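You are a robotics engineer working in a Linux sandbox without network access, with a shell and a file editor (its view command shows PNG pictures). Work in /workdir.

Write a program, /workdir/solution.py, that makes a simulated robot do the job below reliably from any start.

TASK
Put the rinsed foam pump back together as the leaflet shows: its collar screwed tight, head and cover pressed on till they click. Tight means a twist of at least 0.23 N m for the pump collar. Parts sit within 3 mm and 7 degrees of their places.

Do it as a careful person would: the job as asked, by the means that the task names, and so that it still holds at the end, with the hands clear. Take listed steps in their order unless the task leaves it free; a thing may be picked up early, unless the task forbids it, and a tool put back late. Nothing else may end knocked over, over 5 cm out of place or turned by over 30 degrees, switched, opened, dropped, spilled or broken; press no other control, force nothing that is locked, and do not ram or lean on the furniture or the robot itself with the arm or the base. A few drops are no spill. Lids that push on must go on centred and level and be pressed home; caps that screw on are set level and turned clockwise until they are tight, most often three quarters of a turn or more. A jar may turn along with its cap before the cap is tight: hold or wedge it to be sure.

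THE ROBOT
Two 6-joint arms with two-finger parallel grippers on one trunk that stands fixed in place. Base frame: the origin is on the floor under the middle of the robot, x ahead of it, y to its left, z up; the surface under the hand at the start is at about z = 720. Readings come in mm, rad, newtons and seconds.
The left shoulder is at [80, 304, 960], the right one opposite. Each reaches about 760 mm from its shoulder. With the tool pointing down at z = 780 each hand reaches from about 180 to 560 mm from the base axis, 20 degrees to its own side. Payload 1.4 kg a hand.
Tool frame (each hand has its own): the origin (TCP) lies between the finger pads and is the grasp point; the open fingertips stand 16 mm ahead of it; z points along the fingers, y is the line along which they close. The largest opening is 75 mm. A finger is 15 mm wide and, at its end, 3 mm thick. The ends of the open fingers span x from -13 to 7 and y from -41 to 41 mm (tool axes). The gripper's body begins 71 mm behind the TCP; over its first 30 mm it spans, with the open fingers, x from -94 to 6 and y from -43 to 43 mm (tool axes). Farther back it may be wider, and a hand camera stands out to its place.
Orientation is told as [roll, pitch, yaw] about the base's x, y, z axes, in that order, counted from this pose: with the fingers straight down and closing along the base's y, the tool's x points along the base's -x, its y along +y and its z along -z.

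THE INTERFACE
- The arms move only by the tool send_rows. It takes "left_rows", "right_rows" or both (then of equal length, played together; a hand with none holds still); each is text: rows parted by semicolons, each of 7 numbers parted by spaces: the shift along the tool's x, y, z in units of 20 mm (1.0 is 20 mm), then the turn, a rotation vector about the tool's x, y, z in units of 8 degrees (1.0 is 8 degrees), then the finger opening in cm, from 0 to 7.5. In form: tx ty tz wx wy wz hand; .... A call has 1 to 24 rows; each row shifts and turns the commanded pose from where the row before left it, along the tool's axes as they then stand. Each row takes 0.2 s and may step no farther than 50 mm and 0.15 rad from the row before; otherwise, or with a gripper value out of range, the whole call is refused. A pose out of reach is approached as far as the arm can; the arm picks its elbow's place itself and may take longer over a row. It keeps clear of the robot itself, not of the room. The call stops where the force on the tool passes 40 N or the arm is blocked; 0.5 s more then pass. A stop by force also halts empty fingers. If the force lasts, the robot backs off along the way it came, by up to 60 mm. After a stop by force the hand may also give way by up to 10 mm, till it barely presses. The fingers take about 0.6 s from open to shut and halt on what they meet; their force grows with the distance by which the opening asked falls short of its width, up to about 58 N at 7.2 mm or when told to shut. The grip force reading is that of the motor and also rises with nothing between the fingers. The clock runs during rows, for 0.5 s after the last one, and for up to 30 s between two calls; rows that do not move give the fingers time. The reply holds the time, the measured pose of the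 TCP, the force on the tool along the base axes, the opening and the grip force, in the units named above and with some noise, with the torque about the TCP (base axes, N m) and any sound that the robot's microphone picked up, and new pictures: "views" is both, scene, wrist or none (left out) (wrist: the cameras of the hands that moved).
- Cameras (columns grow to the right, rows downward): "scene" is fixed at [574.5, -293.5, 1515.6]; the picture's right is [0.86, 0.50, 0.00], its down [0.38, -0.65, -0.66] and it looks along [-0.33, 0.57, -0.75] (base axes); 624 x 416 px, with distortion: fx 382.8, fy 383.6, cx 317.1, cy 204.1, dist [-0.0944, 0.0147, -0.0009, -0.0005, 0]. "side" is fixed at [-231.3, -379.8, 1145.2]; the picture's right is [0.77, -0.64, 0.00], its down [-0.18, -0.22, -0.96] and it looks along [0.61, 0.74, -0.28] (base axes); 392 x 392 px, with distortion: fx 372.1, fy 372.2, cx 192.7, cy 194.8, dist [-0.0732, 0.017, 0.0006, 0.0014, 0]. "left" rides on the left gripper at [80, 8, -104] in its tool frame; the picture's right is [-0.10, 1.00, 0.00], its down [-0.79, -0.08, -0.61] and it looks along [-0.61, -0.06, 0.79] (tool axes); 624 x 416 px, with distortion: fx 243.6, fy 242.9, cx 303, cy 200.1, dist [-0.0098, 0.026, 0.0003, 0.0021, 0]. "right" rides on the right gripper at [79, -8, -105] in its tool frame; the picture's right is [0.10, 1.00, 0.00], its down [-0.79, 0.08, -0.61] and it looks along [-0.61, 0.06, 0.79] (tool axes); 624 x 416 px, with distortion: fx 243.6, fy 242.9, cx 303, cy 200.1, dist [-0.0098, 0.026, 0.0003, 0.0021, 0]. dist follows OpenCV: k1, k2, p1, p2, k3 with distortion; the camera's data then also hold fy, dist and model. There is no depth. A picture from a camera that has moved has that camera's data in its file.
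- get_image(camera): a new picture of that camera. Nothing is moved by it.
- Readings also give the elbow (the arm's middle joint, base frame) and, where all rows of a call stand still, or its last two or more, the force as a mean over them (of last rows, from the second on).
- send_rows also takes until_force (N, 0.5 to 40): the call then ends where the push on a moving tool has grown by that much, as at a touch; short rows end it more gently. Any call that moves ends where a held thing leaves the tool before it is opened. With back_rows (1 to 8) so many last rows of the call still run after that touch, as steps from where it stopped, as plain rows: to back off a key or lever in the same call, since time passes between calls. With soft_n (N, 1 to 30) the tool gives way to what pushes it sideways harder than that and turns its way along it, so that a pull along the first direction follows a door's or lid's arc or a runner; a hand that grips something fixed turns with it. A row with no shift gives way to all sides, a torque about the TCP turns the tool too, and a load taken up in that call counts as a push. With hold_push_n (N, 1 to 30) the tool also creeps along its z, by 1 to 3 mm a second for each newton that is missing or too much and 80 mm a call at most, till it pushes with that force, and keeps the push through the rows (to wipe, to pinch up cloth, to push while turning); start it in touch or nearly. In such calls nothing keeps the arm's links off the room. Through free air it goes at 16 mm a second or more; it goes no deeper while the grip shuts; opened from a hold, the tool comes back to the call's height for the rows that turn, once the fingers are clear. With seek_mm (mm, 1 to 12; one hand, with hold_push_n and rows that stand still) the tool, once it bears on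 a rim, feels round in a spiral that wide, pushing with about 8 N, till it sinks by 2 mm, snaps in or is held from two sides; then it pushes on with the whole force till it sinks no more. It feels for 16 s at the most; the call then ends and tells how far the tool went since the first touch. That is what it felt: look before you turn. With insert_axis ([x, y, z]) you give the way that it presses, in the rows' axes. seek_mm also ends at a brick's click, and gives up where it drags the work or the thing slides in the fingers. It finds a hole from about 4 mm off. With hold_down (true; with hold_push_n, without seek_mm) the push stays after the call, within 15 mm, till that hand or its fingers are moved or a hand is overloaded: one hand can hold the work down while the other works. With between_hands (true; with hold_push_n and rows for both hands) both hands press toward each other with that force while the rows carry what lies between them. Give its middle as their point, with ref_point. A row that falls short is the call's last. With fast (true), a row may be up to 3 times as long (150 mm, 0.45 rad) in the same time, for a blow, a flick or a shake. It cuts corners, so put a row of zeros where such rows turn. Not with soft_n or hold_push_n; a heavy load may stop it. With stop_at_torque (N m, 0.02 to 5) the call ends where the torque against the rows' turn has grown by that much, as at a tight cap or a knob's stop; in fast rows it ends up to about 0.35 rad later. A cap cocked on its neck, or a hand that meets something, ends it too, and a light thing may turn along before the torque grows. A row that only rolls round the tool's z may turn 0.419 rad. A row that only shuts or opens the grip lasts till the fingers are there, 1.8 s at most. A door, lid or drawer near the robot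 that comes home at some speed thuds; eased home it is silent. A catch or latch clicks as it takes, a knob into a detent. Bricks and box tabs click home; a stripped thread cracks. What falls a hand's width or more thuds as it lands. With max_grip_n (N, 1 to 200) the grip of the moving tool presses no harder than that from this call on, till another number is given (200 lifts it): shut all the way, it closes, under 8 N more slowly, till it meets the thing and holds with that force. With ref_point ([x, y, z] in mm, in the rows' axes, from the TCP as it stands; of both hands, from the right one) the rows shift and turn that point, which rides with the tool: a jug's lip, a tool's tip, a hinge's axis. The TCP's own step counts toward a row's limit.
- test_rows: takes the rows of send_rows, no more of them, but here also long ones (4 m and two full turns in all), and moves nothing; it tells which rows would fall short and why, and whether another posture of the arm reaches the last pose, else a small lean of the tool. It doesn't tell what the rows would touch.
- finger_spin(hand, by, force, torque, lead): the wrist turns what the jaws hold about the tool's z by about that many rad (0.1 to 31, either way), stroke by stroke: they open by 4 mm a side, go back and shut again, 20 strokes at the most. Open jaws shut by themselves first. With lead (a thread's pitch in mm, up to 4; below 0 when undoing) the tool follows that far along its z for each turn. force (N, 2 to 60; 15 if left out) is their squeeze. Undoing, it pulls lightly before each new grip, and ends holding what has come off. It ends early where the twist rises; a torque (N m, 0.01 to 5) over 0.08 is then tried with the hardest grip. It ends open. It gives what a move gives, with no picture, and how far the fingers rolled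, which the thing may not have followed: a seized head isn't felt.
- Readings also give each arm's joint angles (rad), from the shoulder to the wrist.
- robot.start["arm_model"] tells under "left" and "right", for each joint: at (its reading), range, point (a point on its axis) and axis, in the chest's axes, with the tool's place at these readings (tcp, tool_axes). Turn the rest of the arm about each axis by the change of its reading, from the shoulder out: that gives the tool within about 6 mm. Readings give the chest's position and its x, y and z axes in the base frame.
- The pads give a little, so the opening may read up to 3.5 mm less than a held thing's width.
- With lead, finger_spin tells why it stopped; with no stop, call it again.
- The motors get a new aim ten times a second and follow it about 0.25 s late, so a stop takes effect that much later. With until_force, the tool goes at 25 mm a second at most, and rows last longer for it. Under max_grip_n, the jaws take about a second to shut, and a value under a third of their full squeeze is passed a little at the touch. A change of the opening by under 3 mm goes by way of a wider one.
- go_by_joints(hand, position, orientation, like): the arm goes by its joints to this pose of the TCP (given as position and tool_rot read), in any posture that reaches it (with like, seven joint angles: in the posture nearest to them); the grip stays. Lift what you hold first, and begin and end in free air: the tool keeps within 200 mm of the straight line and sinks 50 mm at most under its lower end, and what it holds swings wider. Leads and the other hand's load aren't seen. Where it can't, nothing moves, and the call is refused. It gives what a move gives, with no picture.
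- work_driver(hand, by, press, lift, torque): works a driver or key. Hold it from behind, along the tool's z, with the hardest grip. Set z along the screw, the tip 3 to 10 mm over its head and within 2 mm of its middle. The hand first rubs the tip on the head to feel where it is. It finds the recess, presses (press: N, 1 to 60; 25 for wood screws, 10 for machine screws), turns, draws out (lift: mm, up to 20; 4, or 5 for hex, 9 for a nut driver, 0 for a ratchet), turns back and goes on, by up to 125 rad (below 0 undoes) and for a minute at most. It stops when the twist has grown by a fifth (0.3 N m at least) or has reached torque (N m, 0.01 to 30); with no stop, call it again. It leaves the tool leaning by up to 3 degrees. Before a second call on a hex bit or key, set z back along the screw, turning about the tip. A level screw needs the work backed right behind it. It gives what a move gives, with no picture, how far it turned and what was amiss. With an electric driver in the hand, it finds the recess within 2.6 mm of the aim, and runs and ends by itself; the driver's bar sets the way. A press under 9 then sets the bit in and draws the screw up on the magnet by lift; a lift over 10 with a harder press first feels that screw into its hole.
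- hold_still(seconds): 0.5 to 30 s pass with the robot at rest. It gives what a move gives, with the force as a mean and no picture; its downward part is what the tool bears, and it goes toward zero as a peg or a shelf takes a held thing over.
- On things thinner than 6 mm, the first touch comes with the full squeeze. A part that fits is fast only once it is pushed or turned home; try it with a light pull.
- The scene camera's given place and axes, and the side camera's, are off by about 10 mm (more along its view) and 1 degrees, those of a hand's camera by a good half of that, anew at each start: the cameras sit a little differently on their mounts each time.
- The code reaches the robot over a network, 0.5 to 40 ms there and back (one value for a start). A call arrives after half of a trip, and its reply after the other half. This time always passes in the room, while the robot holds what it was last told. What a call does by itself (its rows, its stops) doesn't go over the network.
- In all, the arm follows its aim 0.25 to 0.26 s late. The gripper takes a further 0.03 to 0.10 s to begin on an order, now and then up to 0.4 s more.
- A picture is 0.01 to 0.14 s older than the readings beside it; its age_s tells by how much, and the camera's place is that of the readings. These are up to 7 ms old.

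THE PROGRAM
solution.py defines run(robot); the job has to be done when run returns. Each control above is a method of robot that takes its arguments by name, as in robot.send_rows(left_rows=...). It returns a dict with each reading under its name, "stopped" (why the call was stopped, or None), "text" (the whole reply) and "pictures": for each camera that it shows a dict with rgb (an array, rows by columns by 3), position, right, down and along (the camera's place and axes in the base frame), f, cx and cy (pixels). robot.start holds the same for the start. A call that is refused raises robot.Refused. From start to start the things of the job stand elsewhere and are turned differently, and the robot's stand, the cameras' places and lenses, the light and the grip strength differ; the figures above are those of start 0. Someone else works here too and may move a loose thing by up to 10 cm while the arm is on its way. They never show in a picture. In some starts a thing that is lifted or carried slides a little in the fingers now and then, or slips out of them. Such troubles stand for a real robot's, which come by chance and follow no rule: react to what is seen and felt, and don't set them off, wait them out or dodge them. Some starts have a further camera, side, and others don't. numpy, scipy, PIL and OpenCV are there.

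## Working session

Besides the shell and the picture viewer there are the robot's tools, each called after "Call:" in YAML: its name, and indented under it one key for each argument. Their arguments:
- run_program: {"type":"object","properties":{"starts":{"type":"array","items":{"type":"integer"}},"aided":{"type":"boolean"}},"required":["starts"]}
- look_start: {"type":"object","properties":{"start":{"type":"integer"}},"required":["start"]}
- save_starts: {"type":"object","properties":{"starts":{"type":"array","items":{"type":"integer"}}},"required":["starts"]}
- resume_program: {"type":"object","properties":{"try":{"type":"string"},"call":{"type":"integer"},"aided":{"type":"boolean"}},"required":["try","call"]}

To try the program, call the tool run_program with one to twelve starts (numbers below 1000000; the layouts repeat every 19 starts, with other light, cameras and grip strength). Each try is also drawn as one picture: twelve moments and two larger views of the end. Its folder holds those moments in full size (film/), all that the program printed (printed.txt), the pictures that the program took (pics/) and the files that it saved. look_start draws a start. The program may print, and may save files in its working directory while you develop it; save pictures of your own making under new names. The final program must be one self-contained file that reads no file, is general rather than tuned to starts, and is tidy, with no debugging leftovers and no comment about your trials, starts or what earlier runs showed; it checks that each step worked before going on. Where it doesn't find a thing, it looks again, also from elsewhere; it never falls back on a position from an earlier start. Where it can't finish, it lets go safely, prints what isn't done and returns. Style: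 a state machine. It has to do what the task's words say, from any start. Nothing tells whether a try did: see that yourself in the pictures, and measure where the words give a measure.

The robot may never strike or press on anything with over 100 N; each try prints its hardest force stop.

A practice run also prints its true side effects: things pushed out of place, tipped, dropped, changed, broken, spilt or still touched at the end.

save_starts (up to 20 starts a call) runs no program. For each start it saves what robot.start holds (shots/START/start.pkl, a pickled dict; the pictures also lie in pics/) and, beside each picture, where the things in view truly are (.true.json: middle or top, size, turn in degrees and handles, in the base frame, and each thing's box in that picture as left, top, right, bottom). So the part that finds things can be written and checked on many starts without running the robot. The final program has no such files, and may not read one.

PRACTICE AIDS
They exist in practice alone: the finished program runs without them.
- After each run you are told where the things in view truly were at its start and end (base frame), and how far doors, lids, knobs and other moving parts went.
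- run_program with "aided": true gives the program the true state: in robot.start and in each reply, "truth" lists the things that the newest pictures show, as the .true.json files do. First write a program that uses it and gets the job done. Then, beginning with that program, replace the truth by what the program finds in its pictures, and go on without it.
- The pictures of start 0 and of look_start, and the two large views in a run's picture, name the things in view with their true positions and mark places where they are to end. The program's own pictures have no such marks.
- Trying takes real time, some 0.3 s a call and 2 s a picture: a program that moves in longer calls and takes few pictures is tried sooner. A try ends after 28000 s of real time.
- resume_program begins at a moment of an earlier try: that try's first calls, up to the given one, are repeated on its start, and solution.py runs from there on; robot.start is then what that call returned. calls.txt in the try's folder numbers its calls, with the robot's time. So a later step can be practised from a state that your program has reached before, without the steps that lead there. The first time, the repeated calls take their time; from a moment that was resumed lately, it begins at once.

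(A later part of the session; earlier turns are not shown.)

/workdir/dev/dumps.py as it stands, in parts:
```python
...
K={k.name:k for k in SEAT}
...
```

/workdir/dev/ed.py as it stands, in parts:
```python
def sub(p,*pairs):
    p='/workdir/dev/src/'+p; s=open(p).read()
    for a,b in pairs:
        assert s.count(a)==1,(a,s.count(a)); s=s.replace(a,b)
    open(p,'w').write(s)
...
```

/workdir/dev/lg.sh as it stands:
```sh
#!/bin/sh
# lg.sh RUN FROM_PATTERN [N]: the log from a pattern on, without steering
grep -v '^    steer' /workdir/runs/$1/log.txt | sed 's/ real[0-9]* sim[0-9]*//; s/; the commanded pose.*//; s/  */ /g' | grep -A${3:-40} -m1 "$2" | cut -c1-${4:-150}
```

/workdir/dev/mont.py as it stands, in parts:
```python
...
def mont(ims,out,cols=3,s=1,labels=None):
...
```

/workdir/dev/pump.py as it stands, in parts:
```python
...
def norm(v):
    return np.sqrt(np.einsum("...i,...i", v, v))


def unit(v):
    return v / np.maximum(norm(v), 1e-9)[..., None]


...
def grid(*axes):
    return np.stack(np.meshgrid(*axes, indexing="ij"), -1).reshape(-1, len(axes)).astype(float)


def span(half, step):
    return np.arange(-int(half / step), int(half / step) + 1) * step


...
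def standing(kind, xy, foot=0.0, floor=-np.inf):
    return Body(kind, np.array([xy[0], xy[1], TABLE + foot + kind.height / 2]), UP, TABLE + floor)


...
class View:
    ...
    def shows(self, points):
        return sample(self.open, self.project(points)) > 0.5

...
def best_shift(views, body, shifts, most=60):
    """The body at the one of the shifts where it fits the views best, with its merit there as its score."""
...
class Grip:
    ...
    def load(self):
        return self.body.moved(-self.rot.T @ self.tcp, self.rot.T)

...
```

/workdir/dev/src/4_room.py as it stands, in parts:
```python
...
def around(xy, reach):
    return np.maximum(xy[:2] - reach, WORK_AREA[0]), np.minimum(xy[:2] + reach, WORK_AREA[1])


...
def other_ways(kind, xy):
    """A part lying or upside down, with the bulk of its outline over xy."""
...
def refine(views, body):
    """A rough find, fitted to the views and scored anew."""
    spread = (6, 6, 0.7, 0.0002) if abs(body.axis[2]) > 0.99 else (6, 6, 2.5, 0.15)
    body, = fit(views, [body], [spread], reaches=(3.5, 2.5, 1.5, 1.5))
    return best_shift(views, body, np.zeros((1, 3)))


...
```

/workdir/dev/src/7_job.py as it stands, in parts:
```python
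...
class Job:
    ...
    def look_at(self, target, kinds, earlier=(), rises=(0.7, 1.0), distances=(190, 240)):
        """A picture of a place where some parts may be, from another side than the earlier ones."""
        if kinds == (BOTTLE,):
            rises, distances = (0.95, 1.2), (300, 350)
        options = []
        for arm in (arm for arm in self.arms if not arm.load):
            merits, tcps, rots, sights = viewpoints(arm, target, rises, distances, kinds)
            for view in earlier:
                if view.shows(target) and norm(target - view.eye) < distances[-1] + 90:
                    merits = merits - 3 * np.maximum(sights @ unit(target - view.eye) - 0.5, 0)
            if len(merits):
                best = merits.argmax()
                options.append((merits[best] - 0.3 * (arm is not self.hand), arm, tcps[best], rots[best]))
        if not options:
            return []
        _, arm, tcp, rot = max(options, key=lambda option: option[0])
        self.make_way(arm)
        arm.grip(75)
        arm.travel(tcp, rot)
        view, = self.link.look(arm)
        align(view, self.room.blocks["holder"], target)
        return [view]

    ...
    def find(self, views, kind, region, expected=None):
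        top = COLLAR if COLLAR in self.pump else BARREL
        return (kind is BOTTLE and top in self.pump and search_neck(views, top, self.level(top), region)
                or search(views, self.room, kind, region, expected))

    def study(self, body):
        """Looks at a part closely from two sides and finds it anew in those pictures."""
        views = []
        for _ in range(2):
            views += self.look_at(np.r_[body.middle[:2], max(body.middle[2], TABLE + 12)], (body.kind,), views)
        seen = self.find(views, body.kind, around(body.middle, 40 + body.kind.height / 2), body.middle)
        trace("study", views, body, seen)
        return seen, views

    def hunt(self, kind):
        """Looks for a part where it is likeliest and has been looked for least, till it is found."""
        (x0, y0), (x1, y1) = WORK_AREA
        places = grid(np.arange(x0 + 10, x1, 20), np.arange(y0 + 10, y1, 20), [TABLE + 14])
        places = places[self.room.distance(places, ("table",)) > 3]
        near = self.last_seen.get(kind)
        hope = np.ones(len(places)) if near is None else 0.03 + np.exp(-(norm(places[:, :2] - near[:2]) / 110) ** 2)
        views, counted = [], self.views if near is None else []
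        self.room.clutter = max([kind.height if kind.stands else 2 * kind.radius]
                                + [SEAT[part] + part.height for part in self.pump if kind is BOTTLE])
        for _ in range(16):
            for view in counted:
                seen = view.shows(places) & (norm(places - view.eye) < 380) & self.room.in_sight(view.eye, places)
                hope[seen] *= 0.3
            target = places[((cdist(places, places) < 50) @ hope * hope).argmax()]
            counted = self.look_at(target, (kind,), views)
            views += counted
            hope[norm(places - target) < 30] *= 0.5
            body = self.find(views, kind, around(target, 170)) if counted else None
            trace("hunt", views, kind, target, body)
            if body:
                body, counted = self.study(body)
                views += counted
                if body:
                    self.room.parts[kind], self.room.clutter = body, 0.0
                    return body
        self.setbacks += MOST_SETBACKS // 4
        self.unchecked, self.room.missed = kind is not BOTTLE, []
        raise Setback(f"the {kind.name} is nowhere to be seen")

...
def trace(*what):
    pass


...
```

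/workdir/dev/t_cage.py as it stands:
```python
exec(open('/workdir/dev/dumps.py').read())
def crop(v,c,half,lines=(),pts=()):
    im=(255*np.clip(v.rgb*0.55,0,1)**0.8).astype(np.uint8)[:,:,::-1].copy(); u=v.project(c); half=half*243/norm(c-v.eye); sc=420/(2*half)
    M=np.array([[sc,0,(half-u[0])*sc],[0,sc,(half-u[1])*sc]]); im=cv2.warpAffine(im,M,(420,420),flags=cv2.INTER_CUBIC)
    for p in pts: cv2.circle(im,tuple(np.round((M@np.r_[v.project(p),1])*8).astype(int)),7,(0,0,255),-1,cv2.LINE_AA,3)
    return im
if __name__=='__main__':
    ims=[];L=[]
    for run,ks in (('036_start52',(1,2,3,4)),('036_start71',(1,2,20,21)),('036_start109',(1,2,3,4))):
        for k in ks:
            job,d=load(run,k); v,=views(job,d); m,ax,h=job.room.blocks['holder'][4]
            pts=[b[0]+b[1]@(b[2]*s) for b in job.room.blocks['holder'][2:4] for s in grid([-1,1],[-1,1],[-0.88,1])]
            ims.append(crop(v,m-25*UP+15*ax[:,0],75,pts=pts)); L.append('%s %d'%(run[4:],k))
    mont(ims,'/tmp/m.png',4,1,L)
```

View /tmp/m.png

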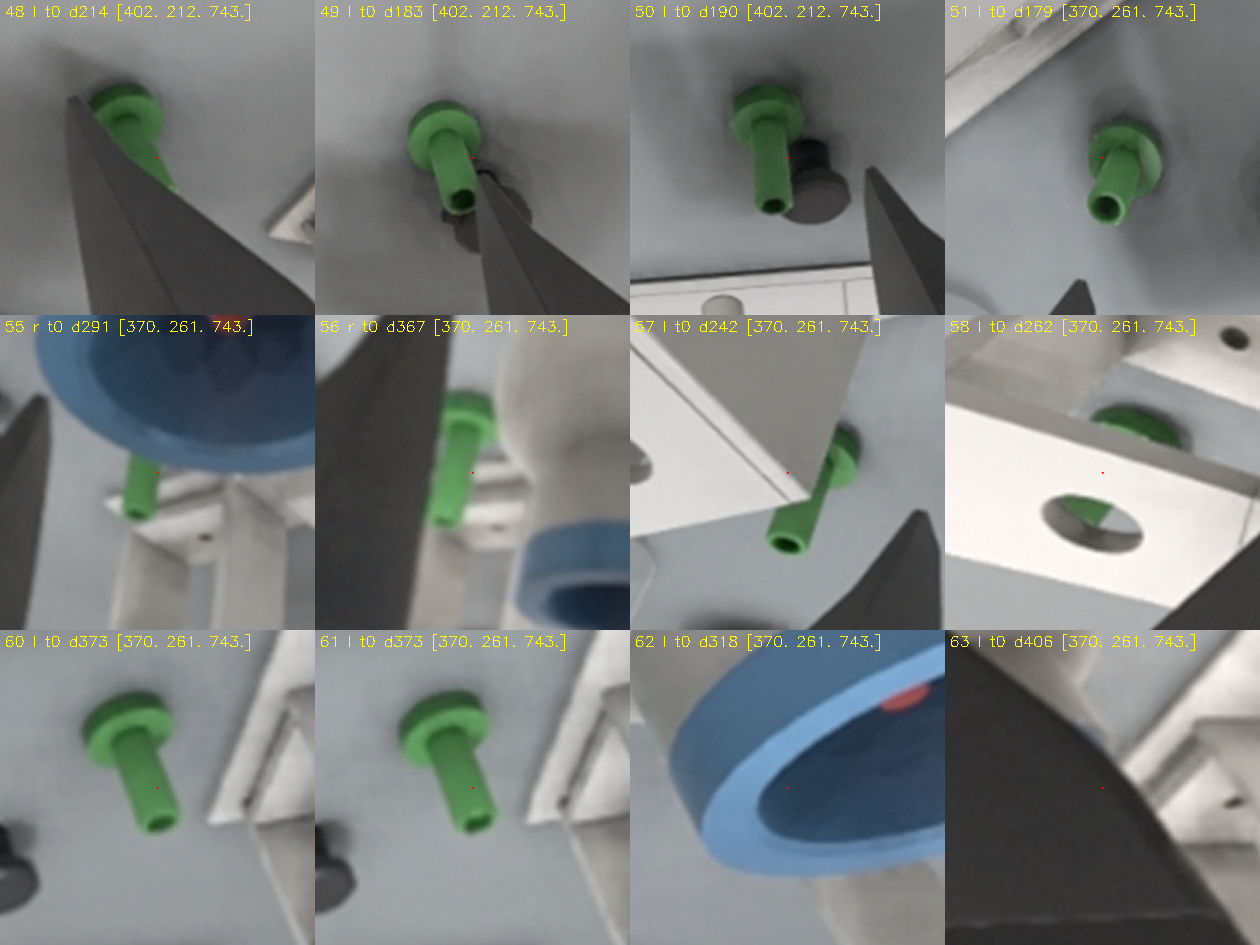

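```bash
cd /workdir/dev; cat > /tmp/e.py <<'EOF'
from ed import *
sub('7_job.py',
('''        if not options:
            return []
''','''        if not options:
            return [] if distances[-1] > 300 else self.look_at(target, kinds, earlier, (rises[-1], 1.35), (250, 310))
'''),
('''    def study(self, body):
        """Looks at a part closely from two sides and finds it anew in those pictures."""
''','''    def study(self, body, follow=True):
        """Looks at a part closely from two sides and finds it anew in those pictures, or where it has gone meanwhile."""
'''),
('''        trace("study", views, body, seen)
        return seen, views
''','''        trace("study", views, body, seen)
        moved = follow and not seen and self.find(views[-1:], body.kind, around(body.middle, 130))
        return self.study(moved, False) if moved else (seen, views)
'''),
('''                body, counted = self.study(body)
                views += counted
                if body:
                    self.room.parts[kind], self.room.clutter = body, 0.0
                    return body
''','''                seen, counted = self.study(body)
                if seen:
                    self.room.parts[kind], self.room.clutter = seen, 0.0
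                    return seen
                views = list(counted)
                self.room.missed.append((kind, body.middle))
'''))
EOF
cp /tmp/e.py e1.py; python3 e1.py; sh build.sh
sh lg.sh 040_start24 'DROPPED head' 75 150 | grep -v '^ gap\|align'
cat > t_v.py <<'EOF'
from t_cage import *
ims=[];L=[]
for run,name,ks in (('040_start26','collar',(77,78,79,80,81,85,86,90)),('040_start24','head',range(51,59))):
  for k in ks:
    job,d=load(run,k); v=views(job,d)[0]; T=d['T'].get(name)
    if not T: continue
    c=np.array(T['centre'],float)
    if v.shows(c[None])[0]:
        ims.append(crop(v,c,42,pts=[c])); L.append('%d %s t%s d%d'%(k,v.arm.name[0],T['tilt'],norm(c-v.eye)))
mont(ims,'/tmp/m.png',6,0.55,L)
EOF
python3 t_v.py
```

```text
DROPPED head row 9 of 20 at [367. 100. 894.] gap 0.1
setback: the head left the fingers
RECOVER head call447
 051 hunt head at [350. 80.] [355.8 98. 734.6] s0.50 tilt0 T[-21.2 -5. 0.6] 0 T [377. 103. 734.]
 053 study(2) [364.9 102. 732.7] s0.52 tilt64 T[-12.1 -1. -1.3] 0
 055 study(2) [365.4 103.5 732.1] s0.54 tilt78 T[-11.6 0.5 -1.9] 0
FETCH head call467
 grip l pinch23 play11 aside-3 lean1.05 m-2.0 goal [257.7 72.3 732.9] [ 0.7 -0.7 0.3]
 056_pick_head l d[-6.8 -1.7 1.6] s0.32 tilt77 T[-18.5 -1.2 -0.3] 0
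 057_pick_head l d[ 1. 1. -0.2] s0.34 tilt79 T[-17.5 -0.2 -0.5] 0
 058_pick_head l d[0.4 0.2 2. ] s0.26 tilt88 T[-17. -0. 1.6] 0
setback: the head is not between the fingers
RECOVER head call485
 059 hunt head at [350. 80.] [398.1 111.4 730. ] s0.51 tilt73 T[-11.9 -6.6 -2. ] 74 T [410. 118. 732.]
 061 study(2) [391.9 107. 733.2] s0.42 tilt77 T[-18.1 -11. 1.2] 74
 063 study(2) [392.7 106.1 733.3] s0.42 tilt71 T[-17.3 -11.9 1.3] 74
FETCH head call509
 grip l pinch23 play22 aside0 lean1.35 m1.7 
 064_pick_head l d[-2.8 -0.9 -0.8] s0.33 tilt63 T[-20.1 -12.8 0.5] 74
 065_pick_head l d[-0.2 -1.1 -0.6] s0.30 tilt61 T[-20.3 -14. -0.1] 74
setback: the head is not between the fingers
RECOVER head call519
 066 hunt head at [410. 100.] None T [410. 116. 732.]
 067 hunt head at [390. 160.] None T [410. 116. 732.]
 068 hunt head at [330. 100.] None T [410. 116. 732.]
 069 hunt head at [270. 100.] None T [410. 116. 732.]
 069 hunt head at [270. 180.] None T [410. 116. 732.]
 070 hunt head at [430. 160.] None T [410. 116. 732.]
 071 hunt head at [430. 20.] [ 303.9 -115.1 733.7] s0.52 tilt88 T[-106.1 -231.1 1.7] 74 T [410. 116. 732.]
 073 study(2) None
 073 hunt head at [270. 180.] None T [410. 116. 732.]
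 074 hunt head at [230. 180.] [400.1 110.8 729.7] s0.58 tilt72 T[-9.9 -5.2 -2.3] 74 T [410. 116. 732.]
 076 study(2) [392. 103.4 732.5] s0.41 tilt78 T[-18. -12.6 0.5] 74
 078 study(2) [392.5 103.8 733. ] s0.40 tilt76 T[-17.5 -12.2 1. ] 74
FETCH head call575
 grip l pinch23 play22 aside0 lean1.35 m1.6 
 079_pick_head l d[-0.3 -1.5 -2.3] s0.36 tilt67 T[-17.7 -13.7 -1.3] 74
 080_pick_head l d[-0.3 0.8 -0.6] s0.27 tilt64 T[-18.1 -13. -1.9] 74
setback: the head is not between the fingers
RECOVER head call588
 081 hunt head at [410. 100.] [405.9 102.5 728.2] s0.51 tilt74 T[-11.1 -7.5 -4.8] 74 T [417. 110. 733.]
 083 study(2) [400.7 97.8 733.5] s0.39 tilt76 T[-16.3 -12.2 0.5] 74
 085 study(2) [400.9 97.8 733.6] s0.39 tilt74 T[-16.1 -12.2 0.6] 74
FETCH head call609
 grip l pinch23 play22 aside0 lean1.20 m1.7 
 086_pick_head l d[-3.6 -1. 2.1] s0.33 tilt73 T[-19.7 -13.2 2.7] 74
 087_pick_head l d[-0.7 0.6 2.2] s0.32 tilt71 T[-20.4 -12.6 4.8] 74
setback: the head is not between the fingers
RECOVER head call623
 088 hunt head at [410. 100.] [404.4 103.4 735.6] s0.51 tilt75 T[-16.6 -11.6 2.6] 74 T [421. 115. 733.]
 090 study(2) [407.4 103.3 732.2] s0.40 tilt78 T[-13.6 -11.7 -0.8] 74
 092 study(2) None
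setback: the head is not where it seemed to be
RECOVER head call643
 093 hunt head at [410. 100.] [410.6 109.7 727.9] s0.50 tilt74 T[-10.4 -5.3 -5.1] 74 T [421. 115. 733.]
 095 study(2) [410.2 104.5 731.8] s0.40 tilt77 T[-10.8 -10.5 -1.2] 74
 097 study(2) None
setback: the head is not where it seemed to be
RECOVER head call665
 098 hunt head at [410. 100.] [410.4 109.6 728.5] s0.50 tilt74 T[-10.6 -5.4 -4.5] 74 T [421. 115. 733.]
 100 study(2) None
 101 hunt head at [410. 180.] None T [421. 115. 733.]
 102 hunt head at [330. 120.] None T [421. 115. 733.]
 103 hunt head at [270. 60.] None T [421. 115. 733.]
 103 hunt head at [270. 180.] None T [421. 115. 733.]
 104 hunt head at [310. 160.] [411.2 108.9 733.2] s0.48 tilt85 T[-9.8 -6.1 0.2] 74 T [421. 115. 733.]
 106 study(2) [407. 111.2 731.4] s0.55 tilt75 T[-14. -3.8 -1.6] 74
 108 study(2) [407.4 111.1 731.5] s0.58 tilt75 T[-13.6 -3.9 -1.5] 74
FETCH head call712
 grip l pinch23 play22 aside0 lean1.05 m1.7 
 109_pick_head l d[2.9 0.4 1.3] s0.53 tilt72 T[-10.7 -3.5 -0.2] 74
 110_pick_head l d[ 0.2 -1.6 -2.3] s0.28 tilt70 T[-10.6 -5.1 -2.5] 74
```

View /tmp/m.png

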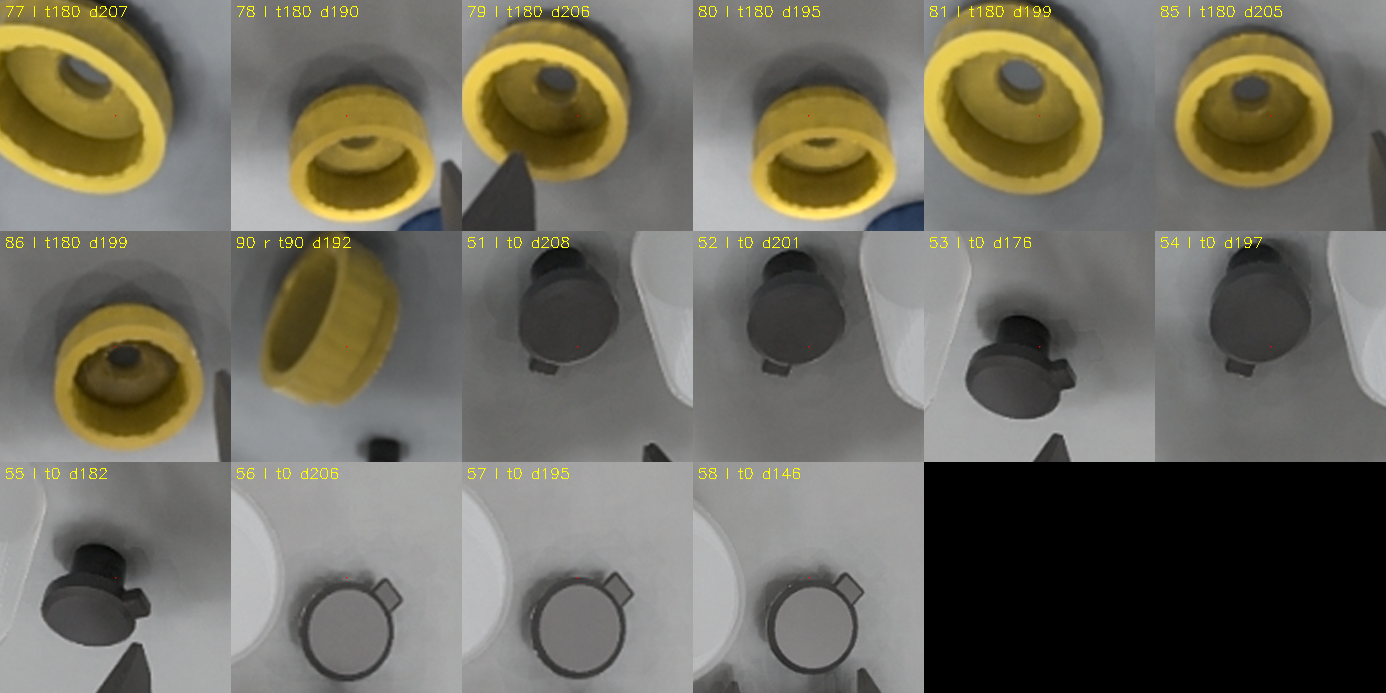

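```bash
cd /workdir/runs; for r in 038_* 039_* 040_*; do echo "$r $(grep '_pick_' $r/log.txt | sed 's/.*_pick_\([a-z]*\) \([lr]\).*T\[\(.*\)\].*/\1 \2 \3/' | awk '$1!=p{printf "%s%s(%.0f,%.0f) ",substr($1,1,3),($2=="r"?"R":""),$3,$4; p=$1}' | cut -c1-190)"; done; grep -h 'cmp_' 040_start24/log.txt | grep -o 'cmp_[a-z]* \|lift[-0-9.]*' | tr '\n' ' ' | sed 's/cmp_//g; s/lift//g'
```

```text
038_start10 bot(-8,-1) 
038_start11 bot(-1,3) bar(-4,1) spr(-1,7) pin(-3,4) pis(-3,2) col(-6,1) mes(-5,1) hea(-2,2) cov(-3,0) 
038_start14 bar(12,-2) spr(12,-4) pin(7,-3) pis(-81,-37) col(1,-6) mes(6,-8) hea(11,-4) cov(3,-6) 
038_start4 bot(-6,3) bar(-1,8) spr(-1,7) pin(-2,5) pis(-2,3) col(-1,0) mes(-5,72) hea(-1,2) cov(-2,-2) 
038_start6 bot(23,-5) bar(20,-12) spr(16,-10) pin(21,-6) pis(9,-11) col(20,-7) 
038_start8 bot(3,-2) bar(0,1) spr(6,2) pin(4,0) pis(2,-4) col(5,-2) mes(2,-1) hea(6,-5) cov(4,-2) 
038_start9 bot(12,6) bar(16,5) spr(17,2) pin(14,4) pis(16,0) col(16,-0) mes(16,6) hea(16,-3) cov(-52,41) 
039_start10 bot(-10,-0) bar(-6,-2) pin(-3,-2) pis(-4,-0) col(-5,-3) 
039_start12 bot(1,4) bar(6,2) spr(5,2) pin(7,2) pis(0,1) col(4,1) mes(4,1) hea(3,4) cov(3,2) 
039_start13 bot(2,-1) bar(8,4) spr(-1,-0) pin(2,-2) pis(-3,-2) col(-0,-1) mes(-1,0) hea(0,-5) cov(-4,0) 
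039_start16 bar(-13,-1) spr(-13,-1) pin(-11,-1) pis(79,-23) col(-16,-3) mes(-12,-1) hea(-17,-1) cov(-13,-4) 
039_start17 bot(-9,7) bar(-18,10) spr(-15,7) pin(-14,9) pis(-7,9) col(-11,6) mes(-19,13) hea(-8,18) cov(-8,5) 
039_start18 bar(-2,-3) spr(-2,-6) pin(-1,-1) pis(-4,-4) col(-3,-4) mes(-2,-5) hea(-6,-4) cov(-1,-4) 
039_start6 bot(22,-5) bar(19,-10) spr(16,-8) pin(20,-6) pis(10,-11) col(20,-8) mes(98,-7) hea(16,-12) cov(18,-10) 
040_start19 bot(12,1) bar(8,-7) spr(9,-8) pin(10,-2) pis(9,-5) col(3,-9) 
040_start20 bar(-3,11) spr(-5,8) pin(-11,6) pis(-4,2) col(-4,5) 
040_start22 bot(-3,-2) bar(-2,-7) spr(-5,-6) pin(-4,-3) pis(-2,-4) col(-3,-4) mes(-2,-3) hea(-6,-4) cov(-3,-5) 
040_start24 bar(-11,-4) spr(-9,-2) pin(-8,-0) pis(-16,-5) col(-15,-3) mes(-11,-4) hea(-16,-3) cov(-12,-7) 
040_start26 bar(-0,-8) spr(-5,-8) pin(2,-6) pis(-0,-10) col(-1,-10) mes(6,-4) hea(1,-6) cov(3,-7) 
040_start29 bot(-6,-0) bar(-2,-0) spr(-3,0) pin(-2,-2) pis(-2,3) col(-2,-2) mes(-2,-1) hea(-1,-2) cov(-2,-2) 
040_start32 bot(3,-1) bar(1,-0) spr(-2,2) pin(3,-0) pis(-1,-1) col(1,-0) 
barrel  0.2 barrel  0.4 barrel  -0.9 barrel  spring  -5.6 spring  -5.3 pin  -1.8 pin  -1.6 piston  -0.4 piston  -0.1 piston  collar  0.9 collar  0.4 collar  collar  collar  mesh  2.6 mesh  1.2 mesh  head  3.3 head  2.8 head  cover  1.9 cover  0.6 cover  -0.4 cover  -1.0 cover  -0.8 cover  
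```

```bash
cd /workdir/dev; cat > t_v.py <<'EOF'
from t_cage import *
for run,name,pairs in (('040_start26','collar',((78,79),(80,81),(85,86),(90,91))),('040_start24','head',((52,53),(54,55),(60,61),(62,63),(75,76),(105,106)))):
  for ks in pairs:
    vs=[];kind=K[name]
    for k in ks:
        job,d=load(run,k); vs+=views(job,d)[:1]; T=d['T'].get(name)
    c=np.array(T['centre'],float); job.room.parts.pop(kind,None)
    print(run,ks,'T',T['tilt'])
    sh=grid(span(24,1.5),span(24,1.5),[0])
    for v in vs:
        out=[]
        ways=[standing(kind,c)]+list(other_ways(kind,c[:2]))
        fs=[best_shift([v],b,sh) for b in ways]
        cls={}
        for b in fs:
            key=round(np.degrees(np.arccos(b.axis[2])))
            if key not in cls or b.score>cls[key].score: cls[key]=b
        for key,b in cls.items():
            r=refine([v],b); out.append('%d: %.2f>%.2f %s h%.0f'%(key,b.score,r.score,(r.middle-c).round(0),np.degrees(np.arctan2(r.axis[1],r.axis[0]))))
        print('   ',unit(c-v.eye).round(2).tolist(),' | '.join(out))
EOF
python3 t_v.py
```

```text
040_start26 (78, 79) T 180
    [-0.47, -0.52, -0.71] 0: 0.44>0.41 [-20. -23.   0.] h139 | 180: 0.73>0.74 [ -9. -14.   2.] h-126 | 154: 0.65>0.68 [ -7. -13.   6.] h-62 | 104: 0.68>0.68 [-2. -6.  8.] h47 | 90: 0.63>0.62 [ -8. -16.   8.] h-104
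    [0.55, 0.02, -0.83] 0: 0.39>0.38 [  1. -11.   0.] h83 | 180: 0.68>0.69 [ -5. -10.   1.] h14 | 154: 0.64>0.63 [ -6. -11.   3.] h-59 | 104: 0.67>0.59 [-6. -8.  6.] h178 | 90: 0.65>0.65 [ -2. -12.   9.] h-28
040_start26 (80, 81) T 180
    [-0.53, -0.49, -0.69] 0: 0.44>0.40 [-18. -26.   0.] h-43 | 180: 0.73>0.73 [-10. -15.   1.] h-144 | 154: 0.62>0.65 [ -9. -12.   4.] h161 | 104: 0.68>0.64 [ 1. -4.  9.] h43 | 90: 0.63>0.63 [-11. -13.   8.] h-164
    [0.53, 0.04, -0.85] 0: 0.42>0.43 [ 1. -7.  0.] h17 | 180: 0.72>0.71 [-5. -7.  1.] h-33 | 154: 0.65>0.52 [ 1. -9.  2.] h-155 | 104: 0.65>0.62 [-7. -8.  8.] h178 | 90: 0.63>0.64 [-1. -9.  9.] h-18
040_start26 (85, 86) T 180
    [0.45, 0.27, -0.85] 0: 0.50>0.47 [ 3. -4.  1.] h-172 | 180: 0.71>0.71 [-2. -8.  0.] h0 | 154: 0.66>0.68 [-1. -8.  0.] h-56 | 104: 0.67>0.69 [-0. -5.  6.] h61 | 90: 0.65>0.67 [ 3. -7.  8.] h11
    [-0.23, -0.44, -0.87] 0: 0.53>0.55 [ -5. -16.   1.] h46 | 180: 0.69>0.70 [ -2. -10.   0.] h-113 | 154: 0.66>0.65 [ -2. -11.   2.] h-22 | 104: 0.68>0.64 [ -2. -14.   5.] h-87 | 90: 0.65>0.72 [ 0. -5.  7.] h61
040_start26 (90, 91) T 90
    [0.53, 0.57, -0.63] 0: 0.36>0.34 [ 17.   3. -10.] h166 | 180: 0.35>0.36 [  6.   1. -10.] h154 | 154: 0.37>0.37 [  3. -10.  -8.] h104 | 104: 0.37>0.59 [ 0. -6. -3.] h106 | 90: 0.53>0.62 [ 1. -5. -3.] h105
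    [-0.38, 0.66, -0.65] 0: 0.42>0.42 [ -7.   1. -10.] h-27 | 180: 0.53>0.53 [ -3.  -8. -10.] h37 | 154: 0.60>0.58 [-2. -8. -7.] h54 | 104: 0.60>0.62 [  0. -18.  -2.] h-78 | 90: 0.61>0.70 [-2. -8. -2.] h103
040_start24 (52, 53) T 0
    [0.63, 0.03, -0.78] 0: 0.50>0.49 [-18.  -4.   0.] h-5 | 180: 0.35>0.36 [-14.  -1.   1.] h75 | 74: 0.41>0.41 [-13.  -0.  -0.] h168
    [-0.59, -0.36, -0.72] 0: 0.65>0.64 [-10.  -0.   0.] h-112 | 180: 0.43>0.38 [-10.  -7.   1.] h-67 | 74: 0.54>0.53 [-10.   0.   0.] h-154
040_start24 (54, 55) T 0
    [0.58, 0.02, -0.82] 0: 0.51>0.53 [-20.  -3.   1.] h-108 | 180: 0.38>0.41 [-14.  -1.   1.] h57 | 74: 0.39>0.39 [-12.  -2.  -2.] h-177
    [-0.62, -0.38, -0.69] 0: 0.66>0.65 [-9.  1.  0.] h-123 | 180: 0.43>0.41 [-15.   5.   1.] h106 | 74: 0.56>0.56 [-8.  2.  1.] h-151
040_start24 (60, 61) T 74
    [0.79, 0.03, -0.61] 0: 0.33>0.43 [-28.  -9.   3.] h117 | 180: 0.30>0.31 [-25. -15.   3.] h-85 | 74: 0.51>0.53 [-11.  -7.  -3.] h-139
    [-0.2, -0.43, -0.88] 0: 0.41>0.37 [-8.  4.  3.] h142 | 180: 0.39>0.38 [-8. -7.  3.] h-93 | 74: 0.41>0.38 [-8. -3.  1.] h-141
040_start24 (62, 63) T 74
    [0.79, 0.07, -0.61] 0: 0.28>0.45 [-29. -10.   3.] h164 | 180: 0.29>0.31 [-25. -15.   3.] h-64 | 74: 0.51>0.54 [-11.  -6.  -3.] h-139
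    [-0.17, -0.42, -0.89] 0: 0.38>0.38 [-6.  0.  3.] h168 | 180: 0.35>0.34 [-10.  -8.   3.] h151 | 74: 0.40>0.37 [-9. -1.  1.] h-154
040_start24 (75, 76) T 74
    [0.78, 0.03, -0.63] 0: 0.29>0.42 [-27.  -8.   3.] h147 | 180: 0.28>0.30 [-25. -14.   2.] h78 | 74: 0.47>0.51 [-12.  -6.  -4.] h-132
    [-0.21, -0.44, -0.87] 0: 0.43>0.43 [-8.  2.  3.] h121 | 180: 0.39>0.33 [-9. -8.  3.] h150 | 74: 0.41>0.48 [-10.  -6.  -4.] h-131
040_start24 (105, 106) T 74
    [0.74, 0.23, -0.63] 0: 0.33>0.37 [-25.  -9.   2.] h-117 | 180: 0.28>0.28 [-21. -15.   2.] h-85 | 74: 0.48>0.50 [-17.  -4.  -0.] h-122
    [-0.15, 0.76, -0.63] 0: 0.38>0.37 [-14. -23.   2.] h-130 | 180: 0.35>0.35 [-21.  -9.   2.] h-16 | 74: 0.55>0.53 [-14.  -2.  -2.] h-103
```

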